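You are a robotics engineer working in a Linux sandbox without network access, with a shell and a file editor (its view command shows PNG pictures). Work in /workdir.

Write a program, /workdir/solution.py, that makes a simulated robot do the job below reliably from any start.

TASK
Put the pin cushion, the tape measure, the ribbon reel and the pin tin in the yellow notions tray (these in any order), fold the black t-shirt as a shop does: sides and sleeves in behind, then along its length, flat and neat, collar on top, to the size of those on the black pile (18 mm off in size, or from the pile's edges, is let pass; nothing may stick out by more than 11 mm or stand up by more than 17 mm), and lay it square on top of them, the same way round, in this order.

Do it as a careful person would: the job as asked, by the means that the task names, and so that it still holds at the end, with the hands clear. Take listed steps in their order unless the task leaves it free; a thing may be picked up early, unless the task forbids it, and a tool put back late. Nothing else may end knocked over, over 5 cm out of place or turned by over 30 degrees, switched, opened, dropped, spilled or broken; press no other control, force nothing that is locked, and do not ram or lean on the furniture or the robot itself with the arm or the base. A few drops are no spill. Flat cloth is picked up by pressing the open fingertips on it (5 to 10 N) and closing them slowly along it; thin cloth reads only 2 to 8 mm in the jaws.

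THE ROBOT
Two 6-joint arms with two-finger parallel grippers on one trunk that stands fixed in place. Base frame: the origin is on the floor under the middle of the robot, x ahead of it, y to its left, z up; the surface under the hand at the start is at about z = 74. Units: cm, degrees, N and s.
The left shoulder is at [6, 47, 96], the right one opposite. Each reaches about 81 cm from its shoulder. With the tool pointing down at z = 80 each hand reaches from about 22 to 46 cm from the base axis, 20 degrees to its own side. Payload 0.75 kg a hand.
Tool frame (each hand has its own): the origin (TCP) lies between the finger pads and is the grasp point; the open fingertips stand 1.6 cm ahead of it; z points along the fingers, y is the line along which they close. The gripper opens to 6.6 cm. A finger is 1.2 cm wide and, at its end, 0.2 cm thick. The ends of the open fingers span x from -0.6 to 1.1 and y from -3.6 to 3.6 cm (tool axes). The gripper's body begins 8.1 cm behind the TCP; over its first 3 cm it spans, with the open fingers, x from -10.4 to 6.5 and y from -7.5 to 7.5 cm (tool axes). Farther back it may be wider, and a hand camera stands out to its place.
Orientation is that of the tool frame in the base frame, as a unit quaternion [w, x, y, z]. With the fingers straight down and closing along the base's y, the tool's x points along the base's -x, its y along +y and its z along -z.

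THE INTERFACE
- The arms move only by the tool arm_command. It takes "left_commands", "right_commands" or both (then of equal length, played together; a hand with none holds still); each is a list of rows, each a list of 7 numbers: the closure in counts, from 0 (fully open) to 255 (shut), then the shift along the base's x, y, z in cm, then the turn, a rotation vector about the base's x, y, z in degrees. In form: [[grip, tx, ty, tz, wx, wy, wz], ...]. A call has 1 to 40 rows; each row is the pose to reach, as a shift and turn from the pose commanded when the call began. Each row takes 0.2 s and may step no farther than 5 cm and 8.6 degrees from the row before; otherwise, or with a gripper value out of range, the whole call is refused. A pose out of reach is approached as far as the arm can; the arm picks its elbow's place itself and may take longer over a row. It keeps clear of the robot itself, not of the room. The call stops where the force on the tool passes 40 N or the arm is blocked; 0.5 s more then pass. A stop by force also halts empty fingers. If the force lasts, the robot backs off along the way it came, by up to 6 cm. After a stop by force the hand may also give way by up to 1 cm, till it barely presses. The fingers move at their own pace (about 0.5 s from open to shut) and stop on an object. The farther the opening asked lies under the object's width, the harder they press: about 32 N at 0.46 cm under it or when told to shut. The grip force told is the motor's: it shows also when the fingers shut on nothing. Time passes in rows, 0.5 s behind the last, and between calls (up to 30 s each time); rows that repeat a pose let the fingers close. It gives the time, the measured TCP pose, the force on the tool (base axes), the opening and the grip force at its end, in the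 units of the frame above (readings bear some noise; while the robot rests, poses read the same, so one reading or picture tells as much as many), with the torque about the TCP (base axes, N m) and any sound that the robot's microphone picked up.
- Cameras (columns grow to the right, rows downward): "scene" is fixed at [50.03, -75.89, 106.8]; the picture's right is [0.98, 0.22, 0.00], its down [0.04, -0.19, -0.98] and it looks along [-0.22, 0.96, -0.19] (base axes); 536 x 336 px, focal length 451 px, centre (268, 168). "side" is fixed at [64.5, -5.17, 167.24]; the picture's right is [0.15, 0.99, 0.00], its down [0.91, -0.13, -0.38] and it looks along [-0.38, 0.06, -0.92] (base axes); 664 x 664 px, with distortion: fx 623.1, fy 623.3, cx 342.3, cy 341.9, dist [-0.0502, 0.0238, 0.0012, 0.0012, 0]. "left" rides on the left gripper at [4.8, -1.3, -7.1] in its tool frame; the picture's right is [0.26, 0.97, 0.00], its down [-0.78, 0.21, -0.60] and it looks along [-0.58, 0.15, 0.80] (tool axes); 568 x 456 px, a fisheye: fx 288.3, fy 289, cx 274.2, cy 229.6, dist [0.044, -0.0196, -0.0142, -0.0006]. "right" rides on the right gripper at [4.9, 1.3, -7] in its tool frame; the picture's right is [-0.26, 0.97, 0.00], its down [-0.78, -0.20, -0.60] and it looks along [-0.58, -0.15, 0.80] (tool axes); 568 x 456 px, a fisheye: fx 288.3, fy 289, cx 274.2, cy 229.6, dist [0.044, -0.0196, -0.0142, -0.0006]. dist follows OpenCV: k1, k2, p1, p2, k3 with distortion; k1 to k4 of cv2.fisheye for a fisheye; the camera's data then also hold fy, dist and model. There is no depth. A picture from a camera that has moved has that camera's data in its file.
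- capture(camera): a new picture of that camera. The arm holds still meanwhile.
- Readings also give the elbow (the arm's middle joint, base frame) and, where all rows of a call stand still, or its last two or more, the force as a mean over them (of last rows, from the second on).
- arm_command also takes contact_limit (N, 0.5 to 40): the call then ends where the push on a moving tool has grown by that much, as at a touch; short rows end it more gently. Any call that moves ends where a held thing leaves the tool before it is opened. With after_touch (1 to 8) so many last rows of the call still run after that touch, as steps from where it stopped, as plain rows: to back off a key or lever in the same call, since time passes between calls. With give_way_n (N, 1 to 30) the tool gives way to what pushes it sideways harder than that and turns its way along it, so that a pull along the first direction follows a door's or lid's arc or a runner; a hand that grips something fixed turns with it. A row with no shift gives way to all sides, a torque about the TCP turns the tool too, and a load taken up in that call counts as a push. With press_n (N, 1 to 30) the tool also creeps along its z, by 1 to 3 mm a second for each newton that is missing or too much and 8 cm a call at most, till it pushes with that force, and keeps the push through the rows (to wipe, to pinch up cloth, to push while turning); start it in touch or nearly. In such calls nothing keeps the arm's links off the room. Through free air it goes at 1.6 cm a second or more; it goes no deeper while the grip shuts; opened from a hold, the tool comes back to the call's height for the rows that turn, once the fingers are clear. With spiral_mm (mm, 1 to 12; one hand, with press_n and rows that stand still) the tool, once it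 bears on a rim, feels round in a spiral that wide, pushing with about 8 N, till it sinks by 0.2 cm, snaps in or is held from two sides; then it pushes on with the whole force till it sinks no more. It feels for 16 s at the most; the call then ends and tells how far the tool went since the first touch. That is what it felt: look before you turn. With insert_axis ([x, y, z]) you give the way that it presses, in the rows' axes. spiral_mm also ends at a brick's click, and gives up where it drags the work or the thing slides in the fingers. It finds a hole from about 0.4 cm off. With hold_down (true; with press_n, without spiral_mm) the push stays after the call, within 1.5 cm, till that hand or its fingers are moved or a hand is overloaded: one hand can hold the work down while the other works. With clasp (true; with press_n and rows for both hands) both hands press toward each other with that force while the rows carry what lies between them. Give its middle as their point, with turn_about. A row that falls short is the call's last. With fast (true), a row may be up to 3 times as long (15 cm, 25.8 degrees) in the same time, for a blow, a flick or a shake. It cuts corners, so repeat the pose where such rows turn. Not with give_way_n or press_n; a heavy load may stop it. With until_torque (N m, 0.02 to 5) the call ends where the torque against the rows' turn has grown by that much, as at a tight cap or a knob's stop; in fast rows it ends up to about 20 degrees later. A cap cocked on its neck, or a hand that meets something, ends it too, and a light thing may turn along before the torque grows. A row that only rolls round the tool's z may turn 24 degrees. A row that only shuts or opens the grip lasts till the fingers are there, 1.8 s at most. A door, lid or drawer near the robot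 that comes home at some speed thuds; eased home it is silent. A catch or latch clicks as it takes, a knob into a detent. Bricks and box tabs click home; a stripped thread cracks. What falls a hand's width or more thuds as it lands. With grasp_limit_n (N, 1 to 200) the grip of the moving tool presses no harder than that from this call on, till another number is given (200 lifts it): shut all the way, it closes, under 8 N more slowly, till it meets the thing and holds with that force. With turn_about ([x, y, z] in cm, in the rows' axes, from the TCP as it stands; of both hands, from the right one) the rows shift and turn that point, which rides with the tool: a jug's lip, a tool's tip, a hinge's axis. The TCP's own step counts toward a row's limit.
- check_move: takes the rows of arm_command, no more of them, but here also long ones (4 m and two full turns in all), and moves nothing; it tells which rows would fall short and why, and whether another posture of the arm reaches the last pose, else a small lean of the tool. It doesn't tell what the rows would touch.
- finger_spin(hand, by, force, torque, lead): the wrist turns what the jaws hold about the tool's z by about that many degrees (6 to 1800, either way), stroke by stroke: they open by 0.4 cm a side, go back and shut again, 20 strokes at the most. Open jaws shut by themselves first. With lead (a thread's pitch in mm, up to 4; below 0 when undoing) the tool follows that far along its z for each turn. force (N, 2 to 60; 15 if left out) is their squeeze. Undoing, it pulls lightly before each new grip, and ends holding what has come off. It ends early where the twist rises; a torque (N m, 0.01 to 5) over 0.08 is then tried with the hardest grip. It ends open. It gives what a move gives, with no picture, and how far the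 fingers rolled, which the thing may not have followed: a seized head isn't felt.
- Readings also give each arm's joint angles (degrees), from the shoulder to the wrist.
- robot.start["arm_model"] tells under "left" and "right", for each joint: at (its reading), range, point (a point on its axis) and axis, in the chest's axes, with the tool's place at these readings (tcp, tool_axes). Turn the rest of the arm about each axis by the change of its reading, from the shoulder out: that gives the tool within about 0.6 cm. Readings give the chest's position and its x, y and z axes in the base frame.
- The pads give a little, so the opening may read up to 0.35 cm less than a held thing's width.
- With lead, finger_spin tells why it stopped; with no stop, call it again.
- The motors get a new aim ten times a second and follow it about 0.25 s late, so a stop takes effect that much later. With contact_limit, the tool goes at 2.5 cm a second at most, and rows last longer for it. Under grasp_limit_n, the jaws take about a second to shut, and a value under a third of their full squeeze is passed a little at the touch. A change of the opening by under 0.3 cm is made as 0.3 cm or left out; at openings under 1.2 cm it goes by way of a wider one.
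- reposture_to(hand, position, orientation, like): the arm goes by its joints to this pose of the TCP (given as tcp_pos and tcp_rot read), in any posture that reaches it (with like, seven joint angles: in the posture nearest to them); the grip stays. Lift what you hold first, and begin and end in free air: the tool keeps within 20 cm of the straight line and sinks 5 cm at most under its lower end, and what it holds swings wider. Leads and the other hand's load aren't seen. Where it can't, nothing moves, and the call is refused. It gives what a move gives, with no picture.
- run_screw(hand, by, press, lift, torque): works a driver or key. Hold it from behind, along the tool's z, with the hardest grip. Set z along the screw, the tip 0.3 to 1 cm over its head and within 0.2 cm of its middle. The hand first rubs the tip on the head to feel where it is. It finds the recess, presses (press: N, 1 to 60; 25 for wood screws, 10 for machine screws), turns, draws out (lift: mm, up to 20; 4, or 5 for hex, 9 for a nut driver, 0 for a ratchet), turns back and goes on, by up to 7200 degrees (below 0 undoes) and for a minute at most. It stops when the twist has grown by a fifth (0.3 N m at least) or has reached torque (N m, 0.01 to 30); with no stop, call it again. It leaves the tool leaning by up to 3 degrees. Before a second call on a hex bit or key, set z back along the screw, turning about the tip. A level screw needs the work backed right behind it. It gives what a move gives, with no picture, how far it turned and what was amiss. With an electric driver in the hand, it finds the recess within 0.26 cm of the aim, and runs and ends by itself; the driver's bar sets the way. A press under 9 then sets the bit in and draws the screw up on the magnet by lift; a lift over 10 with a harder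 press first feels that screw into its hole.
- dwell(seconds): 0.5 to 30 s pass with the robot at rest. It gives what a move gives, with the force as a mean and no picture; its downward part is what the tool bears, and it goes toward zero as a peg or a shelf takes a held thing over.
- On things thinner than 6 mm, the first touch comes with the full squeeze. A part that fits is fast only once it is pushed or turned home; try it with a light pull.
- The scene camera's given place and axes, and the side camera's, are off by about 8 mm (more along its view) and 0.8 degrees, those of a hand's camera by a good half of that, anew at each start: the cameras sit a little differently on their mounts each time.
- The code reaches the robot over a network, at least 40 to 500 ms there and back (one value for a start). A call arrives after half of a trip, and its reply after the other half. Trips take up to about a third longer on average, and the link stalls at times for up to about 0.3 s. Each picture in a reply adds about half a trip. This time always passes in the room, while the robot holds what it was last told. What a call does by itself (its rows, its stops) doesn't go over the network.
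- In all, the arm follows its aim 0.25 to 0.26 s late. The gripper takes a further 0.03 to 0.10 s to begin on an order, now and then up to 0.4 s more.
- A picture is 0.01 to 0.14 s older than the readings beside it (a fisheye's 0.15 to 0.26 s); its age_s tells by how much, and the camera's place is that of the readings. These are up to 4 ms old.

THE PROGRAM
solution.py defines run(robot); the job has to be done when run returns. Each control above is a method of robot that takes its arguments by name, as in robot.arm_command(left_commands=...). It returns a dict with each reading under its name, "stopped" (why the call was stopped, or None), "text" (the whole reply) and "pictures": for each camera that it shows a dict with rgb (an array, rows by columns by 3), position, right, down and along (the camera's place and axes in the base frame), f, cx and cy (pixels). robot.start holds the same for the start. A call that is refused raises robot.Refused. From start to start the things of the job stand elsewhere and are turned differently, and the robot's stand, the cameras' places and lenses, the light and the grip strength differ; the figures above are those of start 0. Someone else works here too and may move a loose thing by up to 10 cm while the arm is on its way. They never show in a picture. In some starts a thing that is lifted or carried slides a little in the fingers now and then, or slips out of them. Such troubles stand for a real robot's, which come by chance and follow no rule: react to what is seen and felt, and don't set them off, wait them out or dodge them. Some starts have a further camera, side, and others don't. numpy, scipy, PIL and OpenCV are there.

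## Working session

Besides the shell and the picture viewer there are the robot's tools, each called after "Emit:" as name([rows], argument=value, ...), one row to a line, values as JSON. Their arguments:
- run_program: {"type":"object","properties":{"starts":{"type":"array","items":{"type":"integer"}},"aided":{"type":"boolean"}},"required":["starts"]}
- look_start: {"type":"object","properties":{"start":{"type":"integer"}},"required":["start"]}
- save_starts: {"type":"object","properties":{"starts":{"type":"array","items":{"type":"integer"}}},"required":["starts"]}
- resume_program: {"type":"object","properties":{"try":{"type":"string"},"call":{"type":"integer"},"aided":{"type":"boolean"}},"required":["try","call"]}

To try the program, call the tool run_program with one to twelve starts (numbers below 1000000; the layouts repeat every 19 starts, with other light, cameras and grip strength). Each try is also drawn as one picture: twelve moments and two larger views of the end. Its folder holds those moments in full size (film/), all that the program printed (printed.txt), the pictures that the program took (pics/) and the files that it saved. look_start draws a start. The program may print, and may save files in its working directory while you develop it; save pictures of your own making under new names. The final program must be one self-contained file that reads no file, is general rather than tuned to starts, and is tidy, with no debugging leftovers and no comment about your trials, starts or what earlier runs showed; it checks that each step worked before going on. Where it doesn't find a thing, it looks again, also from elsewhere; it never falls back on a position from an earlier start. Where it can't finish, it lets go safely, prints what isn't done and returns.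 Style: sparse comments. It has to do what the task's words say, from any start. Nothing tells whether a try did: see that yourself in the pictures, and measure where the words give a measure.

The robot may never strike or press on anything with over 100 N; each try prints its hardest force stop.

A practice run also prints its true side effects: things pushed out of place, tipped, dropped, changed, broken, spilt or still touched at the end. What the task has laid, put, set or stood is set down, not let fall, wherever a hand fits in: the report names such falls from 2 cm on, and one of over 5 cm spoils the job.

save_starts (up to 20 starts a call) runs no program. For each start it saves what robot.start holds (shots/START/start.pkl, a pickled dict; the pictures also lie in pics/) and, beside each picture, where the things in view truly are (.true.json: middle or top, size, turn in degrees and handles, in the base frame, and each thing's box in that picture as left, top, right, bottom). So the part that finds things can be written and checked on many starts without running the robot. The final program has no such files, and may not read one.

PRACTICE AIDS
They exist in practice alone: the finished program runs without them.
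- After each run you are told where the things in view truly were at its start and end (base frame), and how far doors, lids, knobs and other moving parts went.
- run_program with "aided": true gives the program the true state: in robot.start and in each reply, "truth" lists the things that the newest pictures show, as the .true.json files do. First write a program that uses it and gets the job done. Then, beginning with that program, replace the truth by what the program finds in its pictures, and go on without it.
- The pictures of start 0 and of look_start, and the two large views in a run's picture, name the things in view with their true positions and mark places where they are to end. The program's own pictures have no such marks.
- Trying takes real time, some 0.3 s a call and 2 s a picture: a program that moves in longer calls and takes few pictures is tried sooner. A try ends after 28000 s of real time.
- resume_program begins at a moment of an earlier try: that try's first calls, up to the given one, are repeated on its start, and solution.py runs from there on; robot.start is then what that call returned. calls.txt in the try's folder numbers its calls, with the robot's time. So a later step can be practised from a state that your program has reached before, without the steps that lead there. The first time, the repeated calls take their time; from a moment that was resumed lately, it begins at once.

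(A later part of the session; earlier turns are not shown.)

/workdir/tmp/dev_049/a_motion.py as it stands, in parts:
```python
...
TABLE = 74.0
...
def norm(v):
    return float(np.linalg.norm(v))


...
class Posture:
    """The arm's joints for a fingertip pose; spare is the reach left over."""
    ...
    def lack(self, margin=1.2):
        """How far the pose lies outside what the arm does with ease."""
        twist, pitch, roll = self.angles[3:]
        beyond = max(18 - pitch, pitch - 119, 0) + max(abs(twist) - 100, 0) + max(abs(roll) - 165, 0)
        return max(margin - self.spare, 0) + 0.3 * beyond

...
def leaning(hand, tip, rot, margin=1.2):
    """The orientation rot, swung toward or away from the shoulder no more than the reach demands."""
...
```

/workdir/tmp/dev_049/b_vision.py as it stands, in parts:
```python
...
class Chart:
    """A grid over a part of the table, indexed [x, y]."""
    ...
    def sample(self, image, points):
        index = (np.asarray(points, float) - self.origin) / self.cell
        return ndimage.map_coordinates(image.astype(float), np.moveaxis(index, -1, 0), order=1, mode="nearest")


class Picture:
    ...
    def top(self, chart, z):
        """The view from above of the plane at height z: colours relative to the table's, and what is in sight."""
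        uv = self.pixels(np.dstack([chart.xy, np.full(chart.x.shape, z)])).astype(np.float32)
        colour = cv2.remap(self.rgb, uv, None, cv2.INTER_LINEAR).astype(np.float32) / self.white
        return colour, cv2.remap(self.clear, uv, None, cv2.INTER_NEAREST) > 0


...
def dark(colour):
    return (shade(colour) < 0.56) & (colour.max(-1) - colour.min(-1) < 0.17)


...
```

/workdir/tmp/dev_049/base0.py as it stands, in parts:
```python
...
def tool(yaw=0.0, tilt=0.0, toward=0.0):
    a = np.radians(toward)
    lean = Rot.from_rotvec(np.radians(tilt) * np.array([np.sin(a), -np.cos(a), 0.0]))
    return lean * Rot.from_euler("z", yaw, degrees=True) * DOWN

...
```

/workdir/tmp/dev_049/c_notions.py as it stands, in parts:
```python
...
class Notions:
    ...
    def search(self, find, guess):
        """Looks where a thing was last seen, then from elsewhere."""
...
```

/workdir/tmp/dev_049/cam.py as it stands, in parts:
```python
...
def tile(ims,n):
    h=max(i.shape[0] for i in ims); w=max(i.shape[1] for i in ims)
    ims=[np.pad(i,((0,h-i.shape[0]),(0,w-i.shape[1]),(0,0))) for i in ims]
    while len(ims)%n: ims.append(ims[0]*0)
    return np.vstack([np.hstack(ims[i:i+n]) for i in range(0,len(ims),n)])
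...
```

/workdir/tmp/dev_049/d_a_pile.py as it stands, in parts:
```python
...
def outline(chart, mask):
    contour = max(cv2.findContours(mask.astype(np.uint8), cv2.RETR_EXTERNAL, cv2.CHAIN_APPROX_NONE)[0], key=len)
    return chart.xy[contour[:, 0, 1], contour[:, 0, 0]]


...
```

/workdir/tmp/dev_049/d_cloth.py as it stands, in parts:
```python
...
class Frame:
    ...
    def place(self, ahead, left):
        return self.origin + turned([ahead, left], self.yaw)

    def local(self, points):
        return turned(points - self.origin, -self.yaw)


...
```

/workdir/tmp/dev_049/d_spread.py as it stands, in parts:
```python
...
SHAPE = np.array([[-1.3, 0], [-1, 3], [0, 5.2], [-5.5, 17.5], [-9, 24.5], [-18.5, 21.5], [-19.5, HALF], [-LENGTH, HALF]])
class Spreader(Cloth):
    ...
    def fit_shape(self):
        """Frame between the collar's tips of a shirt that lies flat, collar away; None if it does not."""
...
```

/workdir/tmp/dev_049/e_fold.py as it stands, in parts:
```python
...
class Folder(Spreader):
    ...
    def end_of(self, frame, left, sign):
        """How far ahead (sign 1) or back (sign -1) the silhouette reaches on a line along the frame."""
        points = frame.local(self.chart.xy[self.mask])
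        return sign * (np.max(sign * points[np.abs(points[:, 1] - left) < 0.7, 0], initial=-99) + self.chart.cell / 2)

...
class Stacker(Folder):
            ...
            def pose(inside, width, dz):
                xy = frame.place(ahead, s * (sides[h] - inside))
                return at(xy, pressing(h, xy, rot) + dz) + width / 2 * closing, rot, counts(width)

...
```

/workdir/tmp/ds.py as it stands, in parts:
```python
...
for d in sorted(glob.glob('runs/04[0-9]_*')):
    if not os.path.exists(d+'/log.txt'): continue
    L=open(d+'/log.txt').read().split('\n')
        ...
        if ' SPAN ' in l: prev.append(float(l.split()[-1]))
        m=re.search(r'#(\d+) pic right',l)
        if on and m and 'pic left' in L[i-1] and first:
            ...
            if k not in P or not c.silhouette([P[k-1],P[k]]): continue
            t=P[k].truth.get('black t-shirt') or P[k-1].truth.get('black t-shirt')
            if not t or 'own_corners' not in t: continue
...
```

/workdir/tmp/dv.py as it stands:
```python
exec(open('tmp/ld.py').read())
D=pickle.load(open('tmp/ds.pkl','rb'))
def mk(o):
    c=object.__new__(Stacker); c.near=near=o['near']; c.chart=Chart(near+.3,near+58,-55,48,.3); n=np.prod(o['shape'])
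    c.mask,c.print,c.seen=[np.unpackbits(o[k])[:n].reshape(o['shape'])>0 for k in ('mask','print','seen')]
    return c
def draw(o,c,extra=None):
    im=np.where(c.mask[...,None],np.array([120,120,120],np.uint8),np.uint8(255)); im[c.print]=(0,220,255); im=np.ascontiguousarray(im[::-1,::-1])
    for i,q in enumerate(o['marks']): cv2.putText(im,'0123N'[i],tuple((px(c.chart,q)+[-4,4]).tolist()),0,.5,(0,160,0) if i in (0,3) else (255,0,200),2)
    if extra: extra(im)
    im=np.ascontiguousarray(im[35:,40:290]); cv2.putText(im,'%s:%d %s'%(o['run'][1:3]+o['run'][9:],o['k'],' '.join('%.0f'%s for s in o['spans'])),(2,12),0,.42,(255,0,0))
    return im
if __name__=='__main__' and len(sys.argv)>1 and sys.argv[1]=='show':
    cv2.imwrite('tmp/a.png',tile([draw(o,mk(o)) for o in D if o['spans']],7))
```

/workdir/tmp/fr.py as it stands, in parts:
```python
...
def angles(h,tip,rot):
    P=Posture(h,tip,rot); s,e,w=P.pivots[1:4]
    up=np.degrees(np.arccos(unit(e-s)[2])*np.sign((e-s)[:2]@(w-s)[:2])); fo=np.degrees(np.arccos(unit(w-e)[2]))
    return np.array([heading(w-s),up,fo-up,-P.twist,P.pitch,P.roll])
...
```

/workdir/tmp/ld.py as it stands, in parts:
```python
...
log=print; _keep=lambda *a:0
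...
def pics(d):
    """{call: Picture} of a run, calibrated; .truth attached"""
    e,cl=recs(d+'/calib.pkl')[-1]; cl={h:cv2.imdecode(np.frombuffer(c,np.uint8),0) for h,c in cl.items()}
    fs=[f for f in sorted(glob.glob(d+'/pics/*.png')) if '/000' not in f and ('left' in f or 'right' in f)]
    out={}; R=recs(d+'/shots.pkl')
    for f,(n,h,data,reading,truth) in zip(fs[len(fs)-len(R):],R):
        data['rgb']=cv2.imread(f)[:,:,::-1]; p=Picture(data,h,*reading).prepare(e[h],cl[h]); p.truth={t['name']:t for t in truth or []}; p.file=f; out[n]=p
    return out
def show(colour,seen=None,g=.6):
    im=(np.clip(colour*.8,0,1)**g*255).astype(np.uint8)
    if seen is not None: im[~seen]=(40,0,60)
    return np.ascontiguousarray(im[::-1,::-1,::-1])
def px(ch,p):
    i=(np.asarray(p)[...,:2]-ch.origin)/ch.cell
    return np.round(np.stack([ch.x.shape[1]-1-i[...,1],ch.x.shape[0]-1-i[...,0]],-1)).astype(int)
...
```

```bash
cd /workdir; cat > tmp/fl.py <<'E'
exec(open('tmp/ld.py').read())
import re
ims=[]
for d in sum([sorted(glob.glob('runs/'+a+'*')) for a in sys.argv[1:]],[]):
    L=open(d+'/log.txt').read().split('\n'); P=None
    for i,l in enumerate(L):
        m=re.search(r'flat\? (\[.*?\]) (\[.*?\]) (\S+)',l)
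        if m and eval(m[2])[0]<.8 and eval(m[2])[1]<3.5 and 'STEP' in ''.join(L[i-7:i]):
            k=int(re.search(r'#(\d+) pic right',[x for x in L[:i] if 'pic right' in x][-1])[1]); P=P or pics(d); pose=eval(m[1])
            ch=Chart(pose[0]-24,pose[0]+4,pose[1]-28,pose[1]+28,.2)
            ks=[k-1,k]; views=[P[k].top(ch,TABLE+.3) for k in ks]
            w=[s*1.0/(1+np.linalg.norm(ch.xy-P[k].place[:2],axis=-1))**6*(1+1e4*~dark(c)) for k,(c,s) in zip(ks,views)]
            im=show(np.where((w[0]>w[1])[...,None],views[0][0],views[1][0])*1.6,views[0][1]|views[-1][1],.8)
            t=P[k].truth.get('black t-shirt')
            if t and 'neck' in t: cv2.circle(im,tuple(px(ch,t['neck']).tolist()),2,(0,0,255),-1)
            cv2.putText(im,'%s:%d %s %s'%(d[6:8]+d[14:],k,m[2],'OK' if 'FLAT' in L[i+1] else ''),(2,10),0,.38,(255,0,0)); cv2.putText(im,'x %.1f pr %s'%(pose[0],m[3]),(2,135),0,.38,(255,0,0)); ims.append(im)
cv2.imwrite('tmp/a.png',tile(ims,6))
E
python tmp/fl.py 048 049
```

```text
(no output)
```

View /workdir/tmp/a.png

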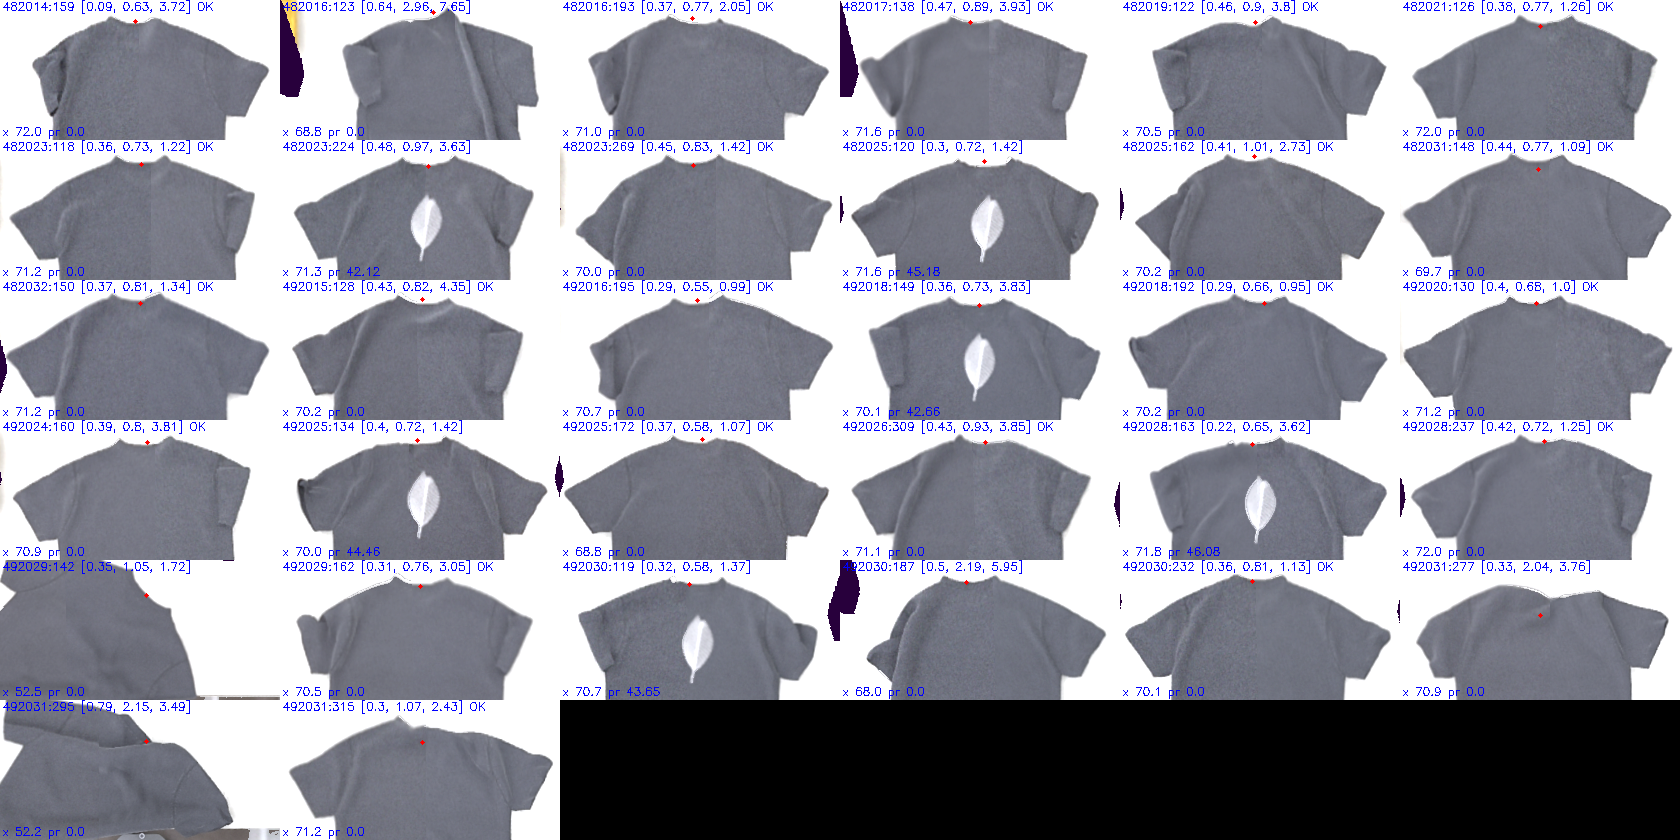

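```bash
cd /workdir; cat > tmp/dc.py <<'E'
exec(open('tmp/dv.py').read())
sheet = Chart(-75, 25, -45, 45, 0.3)
polygon = (np.vstack([SHAPE, SHAPE[::-1] * [1, -1]]) - sheet.origin)[:, ::-1] / sheet.cell
inside = cv2.fillPoly(np.zeros(sheet.x.shape, np.uint8), [np.round(polygon).astype(np.int32)], 1)
depth = sheet.cell * (ndimage.distance_transform_edt(inside) - ndimage.distance_transform_edt(1 - inside))
log=lambda *a:0
for o in D:
    c=mk(o); f=c.fit_shape()
    if f:
        e=f.local(outline(c.chart,c.mask)); top=e[(e[:,0]>-8)&(abs(e[:,1])<12)]; m=sheet.sample(depth,top)
        print(o['run'],o['k'],o['flat'],'%.2f %.2f'%(m.min(),m.max()),f.local(o['marks'][4]).round(1), [round(c.end_of(f,s,1),1) for s in (5,-5)])
for z in (124,125.5,127):
  for y in (90,-90):
    tip=np.array([71,16.7,z]); r=leaning('left',tip,tool(y,80,-22)); p=Posture('left',tip,r); print(z,y,p.lack(),p.spare,p.angles.round(),np.degrees(np.arccos(-r.as_matrix()[2,2])))
E
python tmp/dc.py; grep TOUCH runs/049_start2031/log.txt | head -30 | awk '{print $3,$4,$5,$6,$7}' | tr '\n' ';'; awk '/#305 pic/,/#316 pic/' runs/049_start2031/log.txt | cut -c1-200
```

```text
048_start2014 159 True -0.98 0.92 [-0.5  0.9] [np.float64(0.6), np.float64(0.0)]
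048_start2016 193 True -1.06 0.98 [0.2 1.3] [np.float64(0.3), np.float64(0.0)]
048_start2017 138 True -0.66 1.07 [-0.5  1.8] [np.float64(0.4), np.float64(-0.4)]
048_start2019 122 True -1.13 1.16 [-0.7  0.8] [np.float64(-0.4), np.float64(-0.6)]
048_start2021 126 True -1.26 0.68 [-1.5 -0.2] [np.float64(0.4), np.float64(-0.0)]
048_start2023 118 True -0.72 0.54 [-1.1 -0.3] [np.float64(0.8), np.float64(0.6)]
048_start2023 224 False -1.20 1.09 [-1.5 -1.7] [np.float64(-0.2), np.float64(-0.6)]
048_start2023 269 True -1.42 0.52 [-1.1  1.3] [np.float64(0.5), np.float64(0.4)]
048_start2025 120 False -0.85 1.42 [-0.4 -1. ] [np.float64(-0.4), np.float64(-0.9)]
048_start2025 162 True -1.12 1.03 [0.6 1.1] [np.float64(0.5), np.float64(-0.5)]
048_start2031 148 True -1.09 0.48 [-1.9  0.2] [np.float64(1.2), np.float64(0.9)]
048_start2032 150 True -1.34 0.30 [-0.8 -0.1] [np.float64(1.0), np.float64(1.2)]
049_start2015 128 True -0.88 0.51 [ 0.1 -0.5] [np.float64(0.5), np.float64(0.3)]
049_start2016 195 True -0.63 0.66 [-0.1  0.4] [np.float64(0.3), np.float64(0.7)]
049_start2018 149 False -0.79 0.80 [-1.2  0. ] [np.float64(-0.1), np.float64(0.3)]
049_start2018 192 True -0.85 0.35 [-0.7 -1. ] [np.float64(0.7), np.float64(0.9)]
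049_start2020 130 True -0.84 0.88 [-0.8  0.6] [np.float64(0.5), np.float64(0.5)]
049_start2024 160 True -0.74 1.11 [-0.6 -1.5] [np.float64(-0.3), np.float64(0.0)]
049_start2025 134 False -0.66 1.15 [-0.2  0.4] [np.float64(-0.6), np.float64(0.6)]
049_start2025 172 True -0.81 0.43 [-0.  -0.5] [np.float64(0.6), np.float64(0.0)]
049_start2026 309 True -1.20 0.82 [-0.7 -1.2] [np.float64(0.4), np.float64(-0.3)]
049_start2028 163 False -0.58 1.40 [-1.1  1.5] [np.float64(-1.0), np.float64(0.4)]
049_start2028 237 True -1.25 0.65 [-0.5 -1.1] [np.float64(0.6), np.float64(0.0)]
049_start2029 162 True -0.77 0.91 [-1.3 -0.3] [np.float64(0.5), np.float64(0.4)]
049_start2030 119 False -0.55 1.37 [-1.1  1.9] [np.float64(-0.5), np.float64(0.6)]
049_start2030 232 True -1.13 0.41 [-0.5  1.3] [np.float64(0.9), np.float64(0.8)]
049_start2031 315 True -0.87 2.43 [-4.6 -0.5] [np.float64(0.7), np.float64(-2.2)]
124 90 0.0 1.3130627871637799 [ -26.   46.   24.    9.   28. -120.] 81.49796314077082
124 -90 0.0 1.3130627871637799 [-26.  46.  24.   9.  28.  60.] 81.49796314077082
125.5 90 0.0 1.2294410740255017 [ -26.   46.   23.   10.   26. -121.] 84.49393412245612
125.5 -90 0.0 1.229441074025516 [-26.  46.  23.  10.  26.  59.] 84.49393412245614
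127 90 0.0 1.412586938169774 [ -26.   46.   25.   12.   21. -124.] 88.98795952847844
127 -90 0.0 1.412586938169774 [-26.  46.  25.  12.  21.  56.] 88.98795952847846
TOUCH right 54.22 0.35 -0.1;TOUCH left 68.13 0.0 -0.23;TOUCH right 65.2 0.84 -0.75;left 62.18 0.0 -0.19 ;right 64.2 0.41 -0.57 ;left 68.37 0.44 -0.61 ;right 68.51 0.0 -0.67 ;left 62.51 0.0 0.28 ;right 35.25 0.0 0.29 ;left 66.86 0.0 -0.25 ;right 52.03 0.0 0.18 ;right 39.48 0.0 0.47 ;left 70.26 0.0 -0.34 ;right 64.21 0.41 -0.67 ;left 66.81 0.0 -0.25 ;left 61.15 0.0 -0.08 ;right 34.3 0.0 0.26 ;left 56.0 0.0 0.19 ;right 37.27 0.24 -0.04 ;right 60.99 0.39 -0.22 ;left 55.62 0.0 0.23 ;right 72.94 0.94 -0.87 ;left 57.61 0.0 -0.04 ;left 65.52 0.0 -0.07 ;right 32.05 0.0 -0.08 ;left 59.92 0.0 -0.03 ;right 60.44 0.0 -0.23 ;right 61.7 0.0 -0.06 ;left 55.89 0.0 0.01 ;left 58.04 0.0 0.28 ;[6498] #305 pic side {'own_corners': [[60.9, -16.9, 74.2], [62.0, 16.4, 74.8], [29.6, 28.0, 75.7], [34.2, -24.6, 74.6]], 'neck': [37.4, 1.5, 74.6], 'lies_open': 0.72, 'top_z': 77.9}
[6498] flat? [64.83, 6.79, 11.85] [1.17, 4.53, 7.65] 0.0
[6498] hem? [[0.53, [63.85, 0.35], -3.09, 16.67], [0.53, [63.85, 0.35], -3.09, 16.67]]
[6510] #306 t=647.0 l 16 to [64.5, 16.4, 74.3] tilt 36 err [0.4, 0.1, 1.0] F [-6, 2, 6] w 2.62   
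[6510] #306 t=647.0 r 16 to [62.6, -15.5, 74.3] tilt 32 err [0.7, -0.1, 0.6] F [-5, -2, 4] w 2.6   
[6523] #307 t=648.0 r 1 to [62.6, -15.5, 73.9] tilt 32 err [0.9, 0.0, 1.0] F [-4, -3, 8] w 2.6   
[6551] #308 t=649.8 l 5 to [63.9, 16.2, 74.3] tilt 36 err [0.6, 0.1, 1.0] F [6, -1, 2] w 0.17 {'grasp_limit_n': 200}  
[6551] #308 t=649.8 r 5 to [62.0, -15.3, 73.9] tilt 32 err [1.0, -0.0, 1.1] F [7, 3, 3] w 0.19 {'grasp_limit_n': 200}  
[6551] TOUCH left 65.56 0.0 -0.15
[6551] TOUCH right 64.36 0.42 -0.53
[6579] #309 t=651.4 l 4 to [63.9, 16.2, 88.0] tilt 36 err [0.0, -0.1, -0.1] F [0, 0, -1] w 0.17   
[6579] #309 t=651.4 r 4 to [62.0, -15.3, 88.0] tilt 32 err [0.4, -0.2, -0.2] F [1, 1, -1] w 0.19   
[6623] #310 t=654.1 l 10 to [48.0, 16.1, 125.0] tilt 59 err [-0.1, 0.1, 0.3] F [0, 0, -1] w 0.17   
[6623] #310 t=654.1 r 10 to [48.0, -16.1, 125.0] tilt 59 err [0.3, -0.2, 0.1] F [1, -1, -2] w 0.17   
[6708] #311 t=660.1 l 25 to [24.5, 16.1, 75.3] tilt 0 err [0.0, 0.1, 0.0] F [1, 0, 1] w 0.17   
[6708] #311 t=660.1 r 25 to [24.5, -16.1, 75.3] tilt 0 err [0.3, -0.2, -0.2] F [0, 0, 1] w 0.17   
[6732] #312 t=662.1 l 5 to [23.0, 16.1, 82.3] tilt 0 err [0.0, 0.1, 0.2] F [0, 0, -2] w 2.35   
[6732] #312 t=662.1 r 5 to [23.0, -16.1, 82.3] tilt 0 err [0.4, -0.1, 0.0] F [1, 1, -2] w 2.37   
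[6732] STEP
[6748] #313 t=665.5 l 13 to [37.2, 14.0, 112.0] tilt 0 err [0.0, 0.1, 0.0] F [-3, 4, -4] w 6.55   
[6748] #313 t=665.5 r 13 to [37.2, -14.0, 112.0] tilt 0 err [0.3, -0.1, -0.1] F [-3, -3, -3] w 6.59   
[6751] #314 pic left {'own_corners': [[26.8, -17.6, 68.4], [27.4, 16.2, 67.8], [58.7, 25.6, 75.3], [61.3, -25.0, 74.6]], 'neck': [66.6, 0.5, 74.2], 'lies_open': 0.84, 'top_z': 77.0}
[6753] #315 pic right {'own_corners': [[26.8, -17.6, 68.4], [27.4, 16.2, 67.8], [58.7, 25.6, 75.3], [61.3, -25.0, 74.6]], 'neck': [66.6, 0.5, 74.2], 'lies_open': 0.84, 'top_z': 77.0}
[6755] #316 pic side {'own_corners': [[26.8, -17.6, 68.4], [27.4, 16.2, 67.8], [58.7, 25.6, 75.3], [61.3, -25.0, 74.6]], 'neck': [66.6, 0.5, 74.2], 'lies_open': 0.84, 'top_z': 77.0}
```

```bash
cd /workdir; for d in runs/049_*; do grep -B4 -E "limit at 40 N|was blocked" $d/log.txt | grep -E "^\[ *[0-9]+\] (#[0-9]+ t=|PUSH|BUNDLE|TOUCH|ONPILE)" | sed -e 's/(the readings are from after the stop); the commanded pose is now the measured one//' -e 's/the force on the tool passed its//' -e "s/^/${d:14:4} /" | cut -c1-190; done
```

```text
2015 [2229] BUNDLE [53.02, -0.35] 6.86 25.62 21.08 11.01
2015 [2257] #182 t=302.3 l 28 to [51.2, 8.7, 79.9] tilt 24 err [9.0, 1.0, -4.4] F [-4, 2, 1] w 4.97  stopped in row 17 (right hand):  limit at 40 N  NOTOK
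2015 [2257] #182 t=302.3 r 28 to [53.4, -9.6, 79.9] tilt 23 err [9.2, 0.9, -4.3] F [0, -1, 4] w 4.96  stopped in row 17 (right hand):  limit at 40 N  NOTOK
2015 [3173] BUNDLE [66.49, 0.13] 0.28 26.72 20.93 10.83
2015 [3180] #225 t=407.1 l 15 to [57.6, 7.7, 75.5] tilt 35 err [0.2, -0.1, 0.9] F [-4, 2, 8] w 6.55   
2015 [3180] #225 t=407.1 r 15 to [57.7, -8.5, 75.5] tilt 35 err [0.0, -0.0, 0.7] F [-10, -8, 14] w 6.55   
2015 [3194] #226 t=408.3 l 7 to [57.9, 5.8, 74.3] tilt 35 err [0.2, 1.8, 1.2] F [5, -2, 4] w 3.16 {'grasp_limit_n': 200} stopped in row 3 (left hand):  limit at 40 N  NOTOK
2015 [3194] #226 t=408.3 r 7 to [58.0, -6.6, 74.3] tilt 35 err [0.2, -1.7, 1.1] F [4, 2, 4] w 3.21 {'grasp_limit_n': 200} stopped in row 3 (left hand):  limit at 40 N  NOTOK
2015 [3307] #242 t=429.4 l 15 to [58.1, 6.8, 75.2] tilt 35 err [0.2, 0.0, 1.2] F [-8, 6, 10] w 6.34   
2015 [3307] #242 t=429.4 r 15 to [58.1, -7.6, 75.2] tilt 35 err [0.2, 0.0, 1.0] F [-4, -2, 5] w 6.36   
2015 [3308] #243 t=430.2 r 1 to [58.1, -7.6, 74.8] tilt 35 err [0.5, 0.1, 1.4] F [-3, -2, 4] w 6.34   
2015 [3309] #244 t=431.0 r 1 to [58.1, -7.6, 74.4] tilt 35 err [0.7, 0.2, 1.9] F [-8, -7, 13] w 6.34   
2015 [3315] #245 t=431.8 l 7 to [58.5, 4.9, 74.0] tilt 35 err [-0.3, 2.0, 1.9] F [-2, 0, -1] w 4.22 {'grasp_limit_n': 200} stopped in row 2 (right hand):  limit at 40 N  NOTOK
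2015 [3315] #245 t=431.8 r 7 to [58.5, -5.7, 73.2] tilt 35 err [0.3, -1.9, 2.8] F [-1, -1, 6] w 5.29 {'grasp_limit_n': 200} stopped in row 2 (right hand):  limit at 40 N  NOTOK
2015 [8235] #444 t=800.5 r 3 to [35.1, 25.7, 83.8] tilt 59 err [-0.0, 0.0, -0.1] F [-1, -2, 1] w 0.0   
2015 [8251] #445 t=801.9 r 3 to [35.1, 25.7, 90.8] tilt 62 err [-0.3, -0.6, -6.4] F [5, 20, -8] w 4.0   NOTOK
2015 [8262] #446 t=802.9 r 14 to [33.2, -5.0, 104.0] tilt 0 err [0.9, 26.3, -26.8] F [-2, -2, -1] w 4.4  stopped in row 3 (right hand):  limit at 40 N  NOTOK
2018 [4364] BUNDLE [54.17, -0.98] 10.32 23.81 19.48 10.05
2018 [4387] #245 t=441.1 l 29 to [51.1, 7.0, 79.9] tilt 23 err [8.8, 1.5, -4.2] F [-4, 1, 1] w 4.89  stopped in row 17 (right hand):  limit at 40 N  NOTOK
2018 [4387] #245 t=441.1 r 29 to [54.1, -9.6, 79.9] tilt 23 err [9.0, 1.9, -4.1] F [-2, -1, 2] w 5.04  stopped in row 17 (right hand):  limit at 40 N  NOTOK
2018 [5059] PUSH [1.0, -2.3, 0.0, 14.0] expect [39.9, -9.31, -5.96]
2018 [5064] #279 t=537.0 r 16 to [41.2, -37.5, 74.9] tilt 16 err [0.3, 0.1, -0.2] F [1, 0, 0] w 6.57   
2018 [5082] #280 t=540.9 r 20 to [36.5, -20.1, 74.8] tilt 16 err [1.9, -4.8, 0.6] F [0, 0, -1] w 6.57  stopped in row 17 (right hand):  limit at 40 N  NOTOK
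2022 [5384] #275 t=570.6 l 13 to [32.4, 25.4, 74.1] tilt 0 err [-0.1, 0.0, 0.5] F [-6, 6, 29] w 5.61   
2022 [5384] #275 t=570.6 r 13 to [55.9, -8.5, 74.2] tilt 23 err [0.1, -0.1, 0.5] F [-6, -5, 5] w 5.54   
2022 [5395] #276 t=571.7 l 6 to [32.4, 25.4, 74.4] tilt 0 err [-0.4, -0.3, 0.2] F [-4, -2, 5] w 5.04 {'grasp_limit_n': 200} stopped in row 2 (left hand):  limit at 40 N  NOTOK
2022 [5395] #276 t=571.7 r 6 to [55.9, -8.5, 74.5] tilt 23 err [0.1, 0.2, 0.2] F [3, 3, 4] w 3.11 {'grasp_limit_n': 200} stopped in row 2 (left hand):  limit at 40 N  NOTOK
2022 [6267] #311 t=642.4 r 8 to [37.1, 24.8, 74.7] tilt 58 err [-0.1, -0.0, 8.7] F [-1, 0, 2] w 5.19 {'grasp_limit_n': 200}  NOTOK
2022 [6284] #312 t=643.8 r 3 to [37.0, 24.7, 83.4] tilt 59 err [0.0, -0.0, -0.1] F [-1, -1, 1] w 0.0   
2022 [6301] #313 t=645.9 r 3 to [37.0, 24.7, 90.4] tilt 62 err [-0.8, -1.5, -10.4] F [-3, -6, 1] w 4.0  stopped in row 3 (right hand): the arm was blocked; the commanded pose is now the meas
2022 [6315] #314 t=647.5 r 13 to [39.0, -5.0, 104.0] tilt 5 err [-3.5, 21.0, -28.3] F [-2, -4, 2] w 4.7  stopped in row 4 (right hand):  limit at 40 N  NOTOK
2024 [ 593] #111 t=179.7 l 17 to [38.0, -6.7, 74.0] tilt 14 err [0.1, 0.2, 0.2] F [0, 1, 1] w 5.61   
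2024 [ 605] #112 t=180.6 l 1 to [38.0, -6.7, 73.6] tilt 14 err [0.2, 0.2, 0.6] F [-5, 8, 7] w 5.56   
2024 [ 620] #113 t=181.7 l 6 to [38.0, -6.7, 73.9] tilt 14 err [0.2, 0.2, 0.3] F [-2, 4, 0] w 3.35 {'grasp_limit_n': 200} stopped in row 2 (left hand):  limit at 40 N  NOTOK
2026 [8100] PUSH [1.0, 0.0, 0.0, 14.0] expect [39.86, -21.16, -0.01]
2026 [8105] #396 t=882.3 r 16 to [39.9, -49.5, 74.9] tilt 16 err [-0.2, 0.0, 0.2] F [1, 0, 1] w 6.59   
2026 [8120] #397 t=887.1 r 20 to [39.9, -32.5, 74.9] tilt 16 err [1.5, -2.6, 1.0] F [0, 0, -1] w 6.59  stopped in row 20 (right hand):  limit at 40 N  NOTOK
2028 [1118] #111 t=206.8 l 15 to [32.6, 24.7, 74.1] tilt 0 err [0.1, -0.2, 0.7] F [-6, 5, 24] w 5.58   
2028 [1118] #111 t=206.8 r 15 to [52.7, -4.2, 74.2] tilt 24 err [0.3, -0.0, 0.8] F [-6, -7, 7] w 5.65   
2028 [1129] #112 t=207.9 l 6 to [32.6, 24.7, 74.4] tilt 0 err [0.3, -0.1, 0.4] F [0, 0, 0] w 4.49 {'grasp_limit_n': 200} stopped in row 2 (left hand):  limit at 40 N  NOTOK
2028 [1129] #112 t=207.9 r 6 to [52.7, -4.2, 74.5] tilt 24 err [0.2, 0.3, 0.6] F [1, 4, 3] w 3.42 {'grasp_limit_n': 200} stopped in row 2 (left hand):  limit at 40 N  NOTOK
2028 [7479] #388 t=1102.9 r 14 to [68.5, -93.2, 74.9] tilt 63 err [-0.0, -0.0, 8.0] F [-3, 2, 3] w 0.49   NOTOK
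2028 [7480] #389 t=1104.0 r 4 to [68.1, -95.7, 91.0] tilt 79 err [0.4, 2.5, -8.1] F [-1, 2, 2] w 0.49   NOTOK
2028 [7483] #390 t=1105.5 r 11 to [58.2, -73.7, 111.0] tilt 28 err [5.4, -14.8, -34.5] F [-3, 2, 2] w 3.19  stopped in row 4 (right hand): the arm was blocked (hand on something outside); th
2029 [ 998] #113 t=203.1 l 15 to [65.7, 11.6, 74.3] tilt 36 err [0.6, -0.2, 1.3] F [-4, 3, 7] w 5.7   
2029 [ 998] #113 t=203.1 r 15 to [33.9, -24.7, 74.1] tilt 0 err [0.2, -0.2, 0.6] F [-5, -4, 20] w 5.61   
2029 [1013] #114 t=204.2 l 6 to [65.7, 11.6, 74.6] tilt 36 err [0.5, -0.5, 1.1] F [0, 0, 4] w 3.33 {'grasp_limit_n': 200} stopped in row 2 (right hand):  limit at 40 N  NOTOK
2029 [1013] #114 t=204.2 r 6 to [33.9, -24.7, 74.4] tilt 0 err [0.4, -0.2, 0.3] F [0, 0, -1] w 3.81 {'grasp_limit_n': 200} stopped in row 2 (right hand):  limit at 40 N  NOTOK
2031 [2057] #147 t=283.8 l 14 to [56.3, 8.3, 74.2] tilt 26 err [0.4, -0.2, 1.1] F [-4, 4, 8] w 5.56   
2031 [2057] #147 t=283.8 r 14 to [32.3, -25.7, 74.1] tilt 0 err [-0.0, 0.0, 0.5] F [-3, -2, 17] w 5.61   
2031 [2080] #148 t=284.9 l 6 to [56.3, 8.3, 74.5] tilt 26 err [0.6, -0.2, 0.8] F [0, 0, 3] w 3.15 {'grasp_limit_n': 200} stopped in row 2 (right hand):  limit at 40 N  NOTOK
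2031 [2080] #148 t=284.9 r 6 to [32.3, -25.7, 74.4] tilt 0 err [0.3, -0.4, 0.2] F [-1, -2, 6] w 3.8 {'grasp_limit_n': 200} stopped in row 2 (right hand):  limit at 40 N  NOTOK
```

```bash
cd /workdir; cat > tmp/tl.py <<'E'
import glob,re,numpy as np
A=[]
for d in sorted(glob.glob('runs/049*')):
    T=[(m[1],float(m[2]),float(m[3]),float(m[4])) for m in re.finditer(r'TOUCH (\w+) (\S+) (\S+) (\S+)',open(d+'/log.txt').read())]
    for h in ('left','right'):
        v=np.array([t[1:] for t in T if t[0]==h]); k=np.polyfit(v[:,0]-55,v[:,2],1); print(d[14:],h[0],len(v),'slope %.3f level %.2f sd %.2f'%(*k,np.std(v[:,2]-np.polyval(k,v[:,0]-55))),end=' | ')
        A+= [(a,c-k[1],b) for a,b,c in v]
    print()
A=np.array(A)
for lo in range(28,76,4):
    m=(A[:,0]>=lo)&(A[:,0]<lo+4)
    if m.any(): print(lo,m.sum(),'%.2f +- %.2f  sunk %.2f'%(A[m,1].mean(),A[m,1].std(),A[m,2].mean()))
E
python tmp/tl.py
```

```text
2015 l 7 slope -0.007 level 0.04 sd 0.10 | 2015 r 7 slope 0.003 level -0.19 sd 0.09 | 
2016 l 9 slope -0.024 level -0.34 sd 0.25 | 2016 r 9 slope -0.037 level -0.15 sd 0.13 | 
2018 l 10 slope -0.005 level -0.48 sd 0.15 | 2018 r 11 slope -0.025 level -0.08 sd 0.17 | 
2020 l 6 slope -0.006 level 0.12 sd 0.20 | 2020 r 7 slope -0.020 level -0.37 sd 0.14 | 
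2022 l 19 slope -0.030 level -0.43 sd 0.22 | 2022 r 19 slope -0.016 level -0.22 sd 0.32 | 
2024 l 6 slope -0.025 level -0.33 sd 0.13 | 2024 r 7 slope -0.014 level -0.63 sd 0.18 | 
2025 l 9 slope -0.003 level -0.41 sd 0.14 | 2025 r 11 slope -0.037 level -0.63 sd 0.19 | 
2026 l 21 slope -0.012 level -0.35 sd 0.17 | 2026 r 21 slope -0.004 level -0.11 sd 0.13 | 
2028 l 15 slope -0.017 level -0.08 sd 0.30 | 2028 r 16 slope -0.015 level 0.03 sd 0.15 | 
2029 l 8 slope -0.011 level 0.20 sd 0.14 | 2029 r 10 slope -0.023 level -0.46 sd 0.23 | 
2030 l 12 slope -0.026 level 0.14 sd 0.25 | 2030 r 12 slope -0.038 level -0.48 sd 0.18 | 
2031 l 19 slope -0.029 level 0.13 sd 0.15 | 2031 r 20 slope -0.023 level -0.23 sd 0.24 | 
28 9 0.10 +- 0.14  sunk 0.07
32 28 0.20 +- 0.20  sunk 0.08
36 5 0.38 +- 0.17  sunk 0.05
40 17 0.13 +- 0.13  sunk 0.02
44 25 0.26 +- 0.16  sunk 0.00
48 6 0.27 +- 0.13  sunk 0.06
52 33 0.09 +- 0.12  sunk 0.02
56 37 0.06 +- 0.14  sunk 0.05
60 59 -0.08 +- 0.21  sunk 0.10
64 55 -0.35 +- 0.19  sunk 0.25
68 15 -0.46 +- 0.25  sunk 0.30
72 2 -0.95 +- 0.32  sunk 1.18
```

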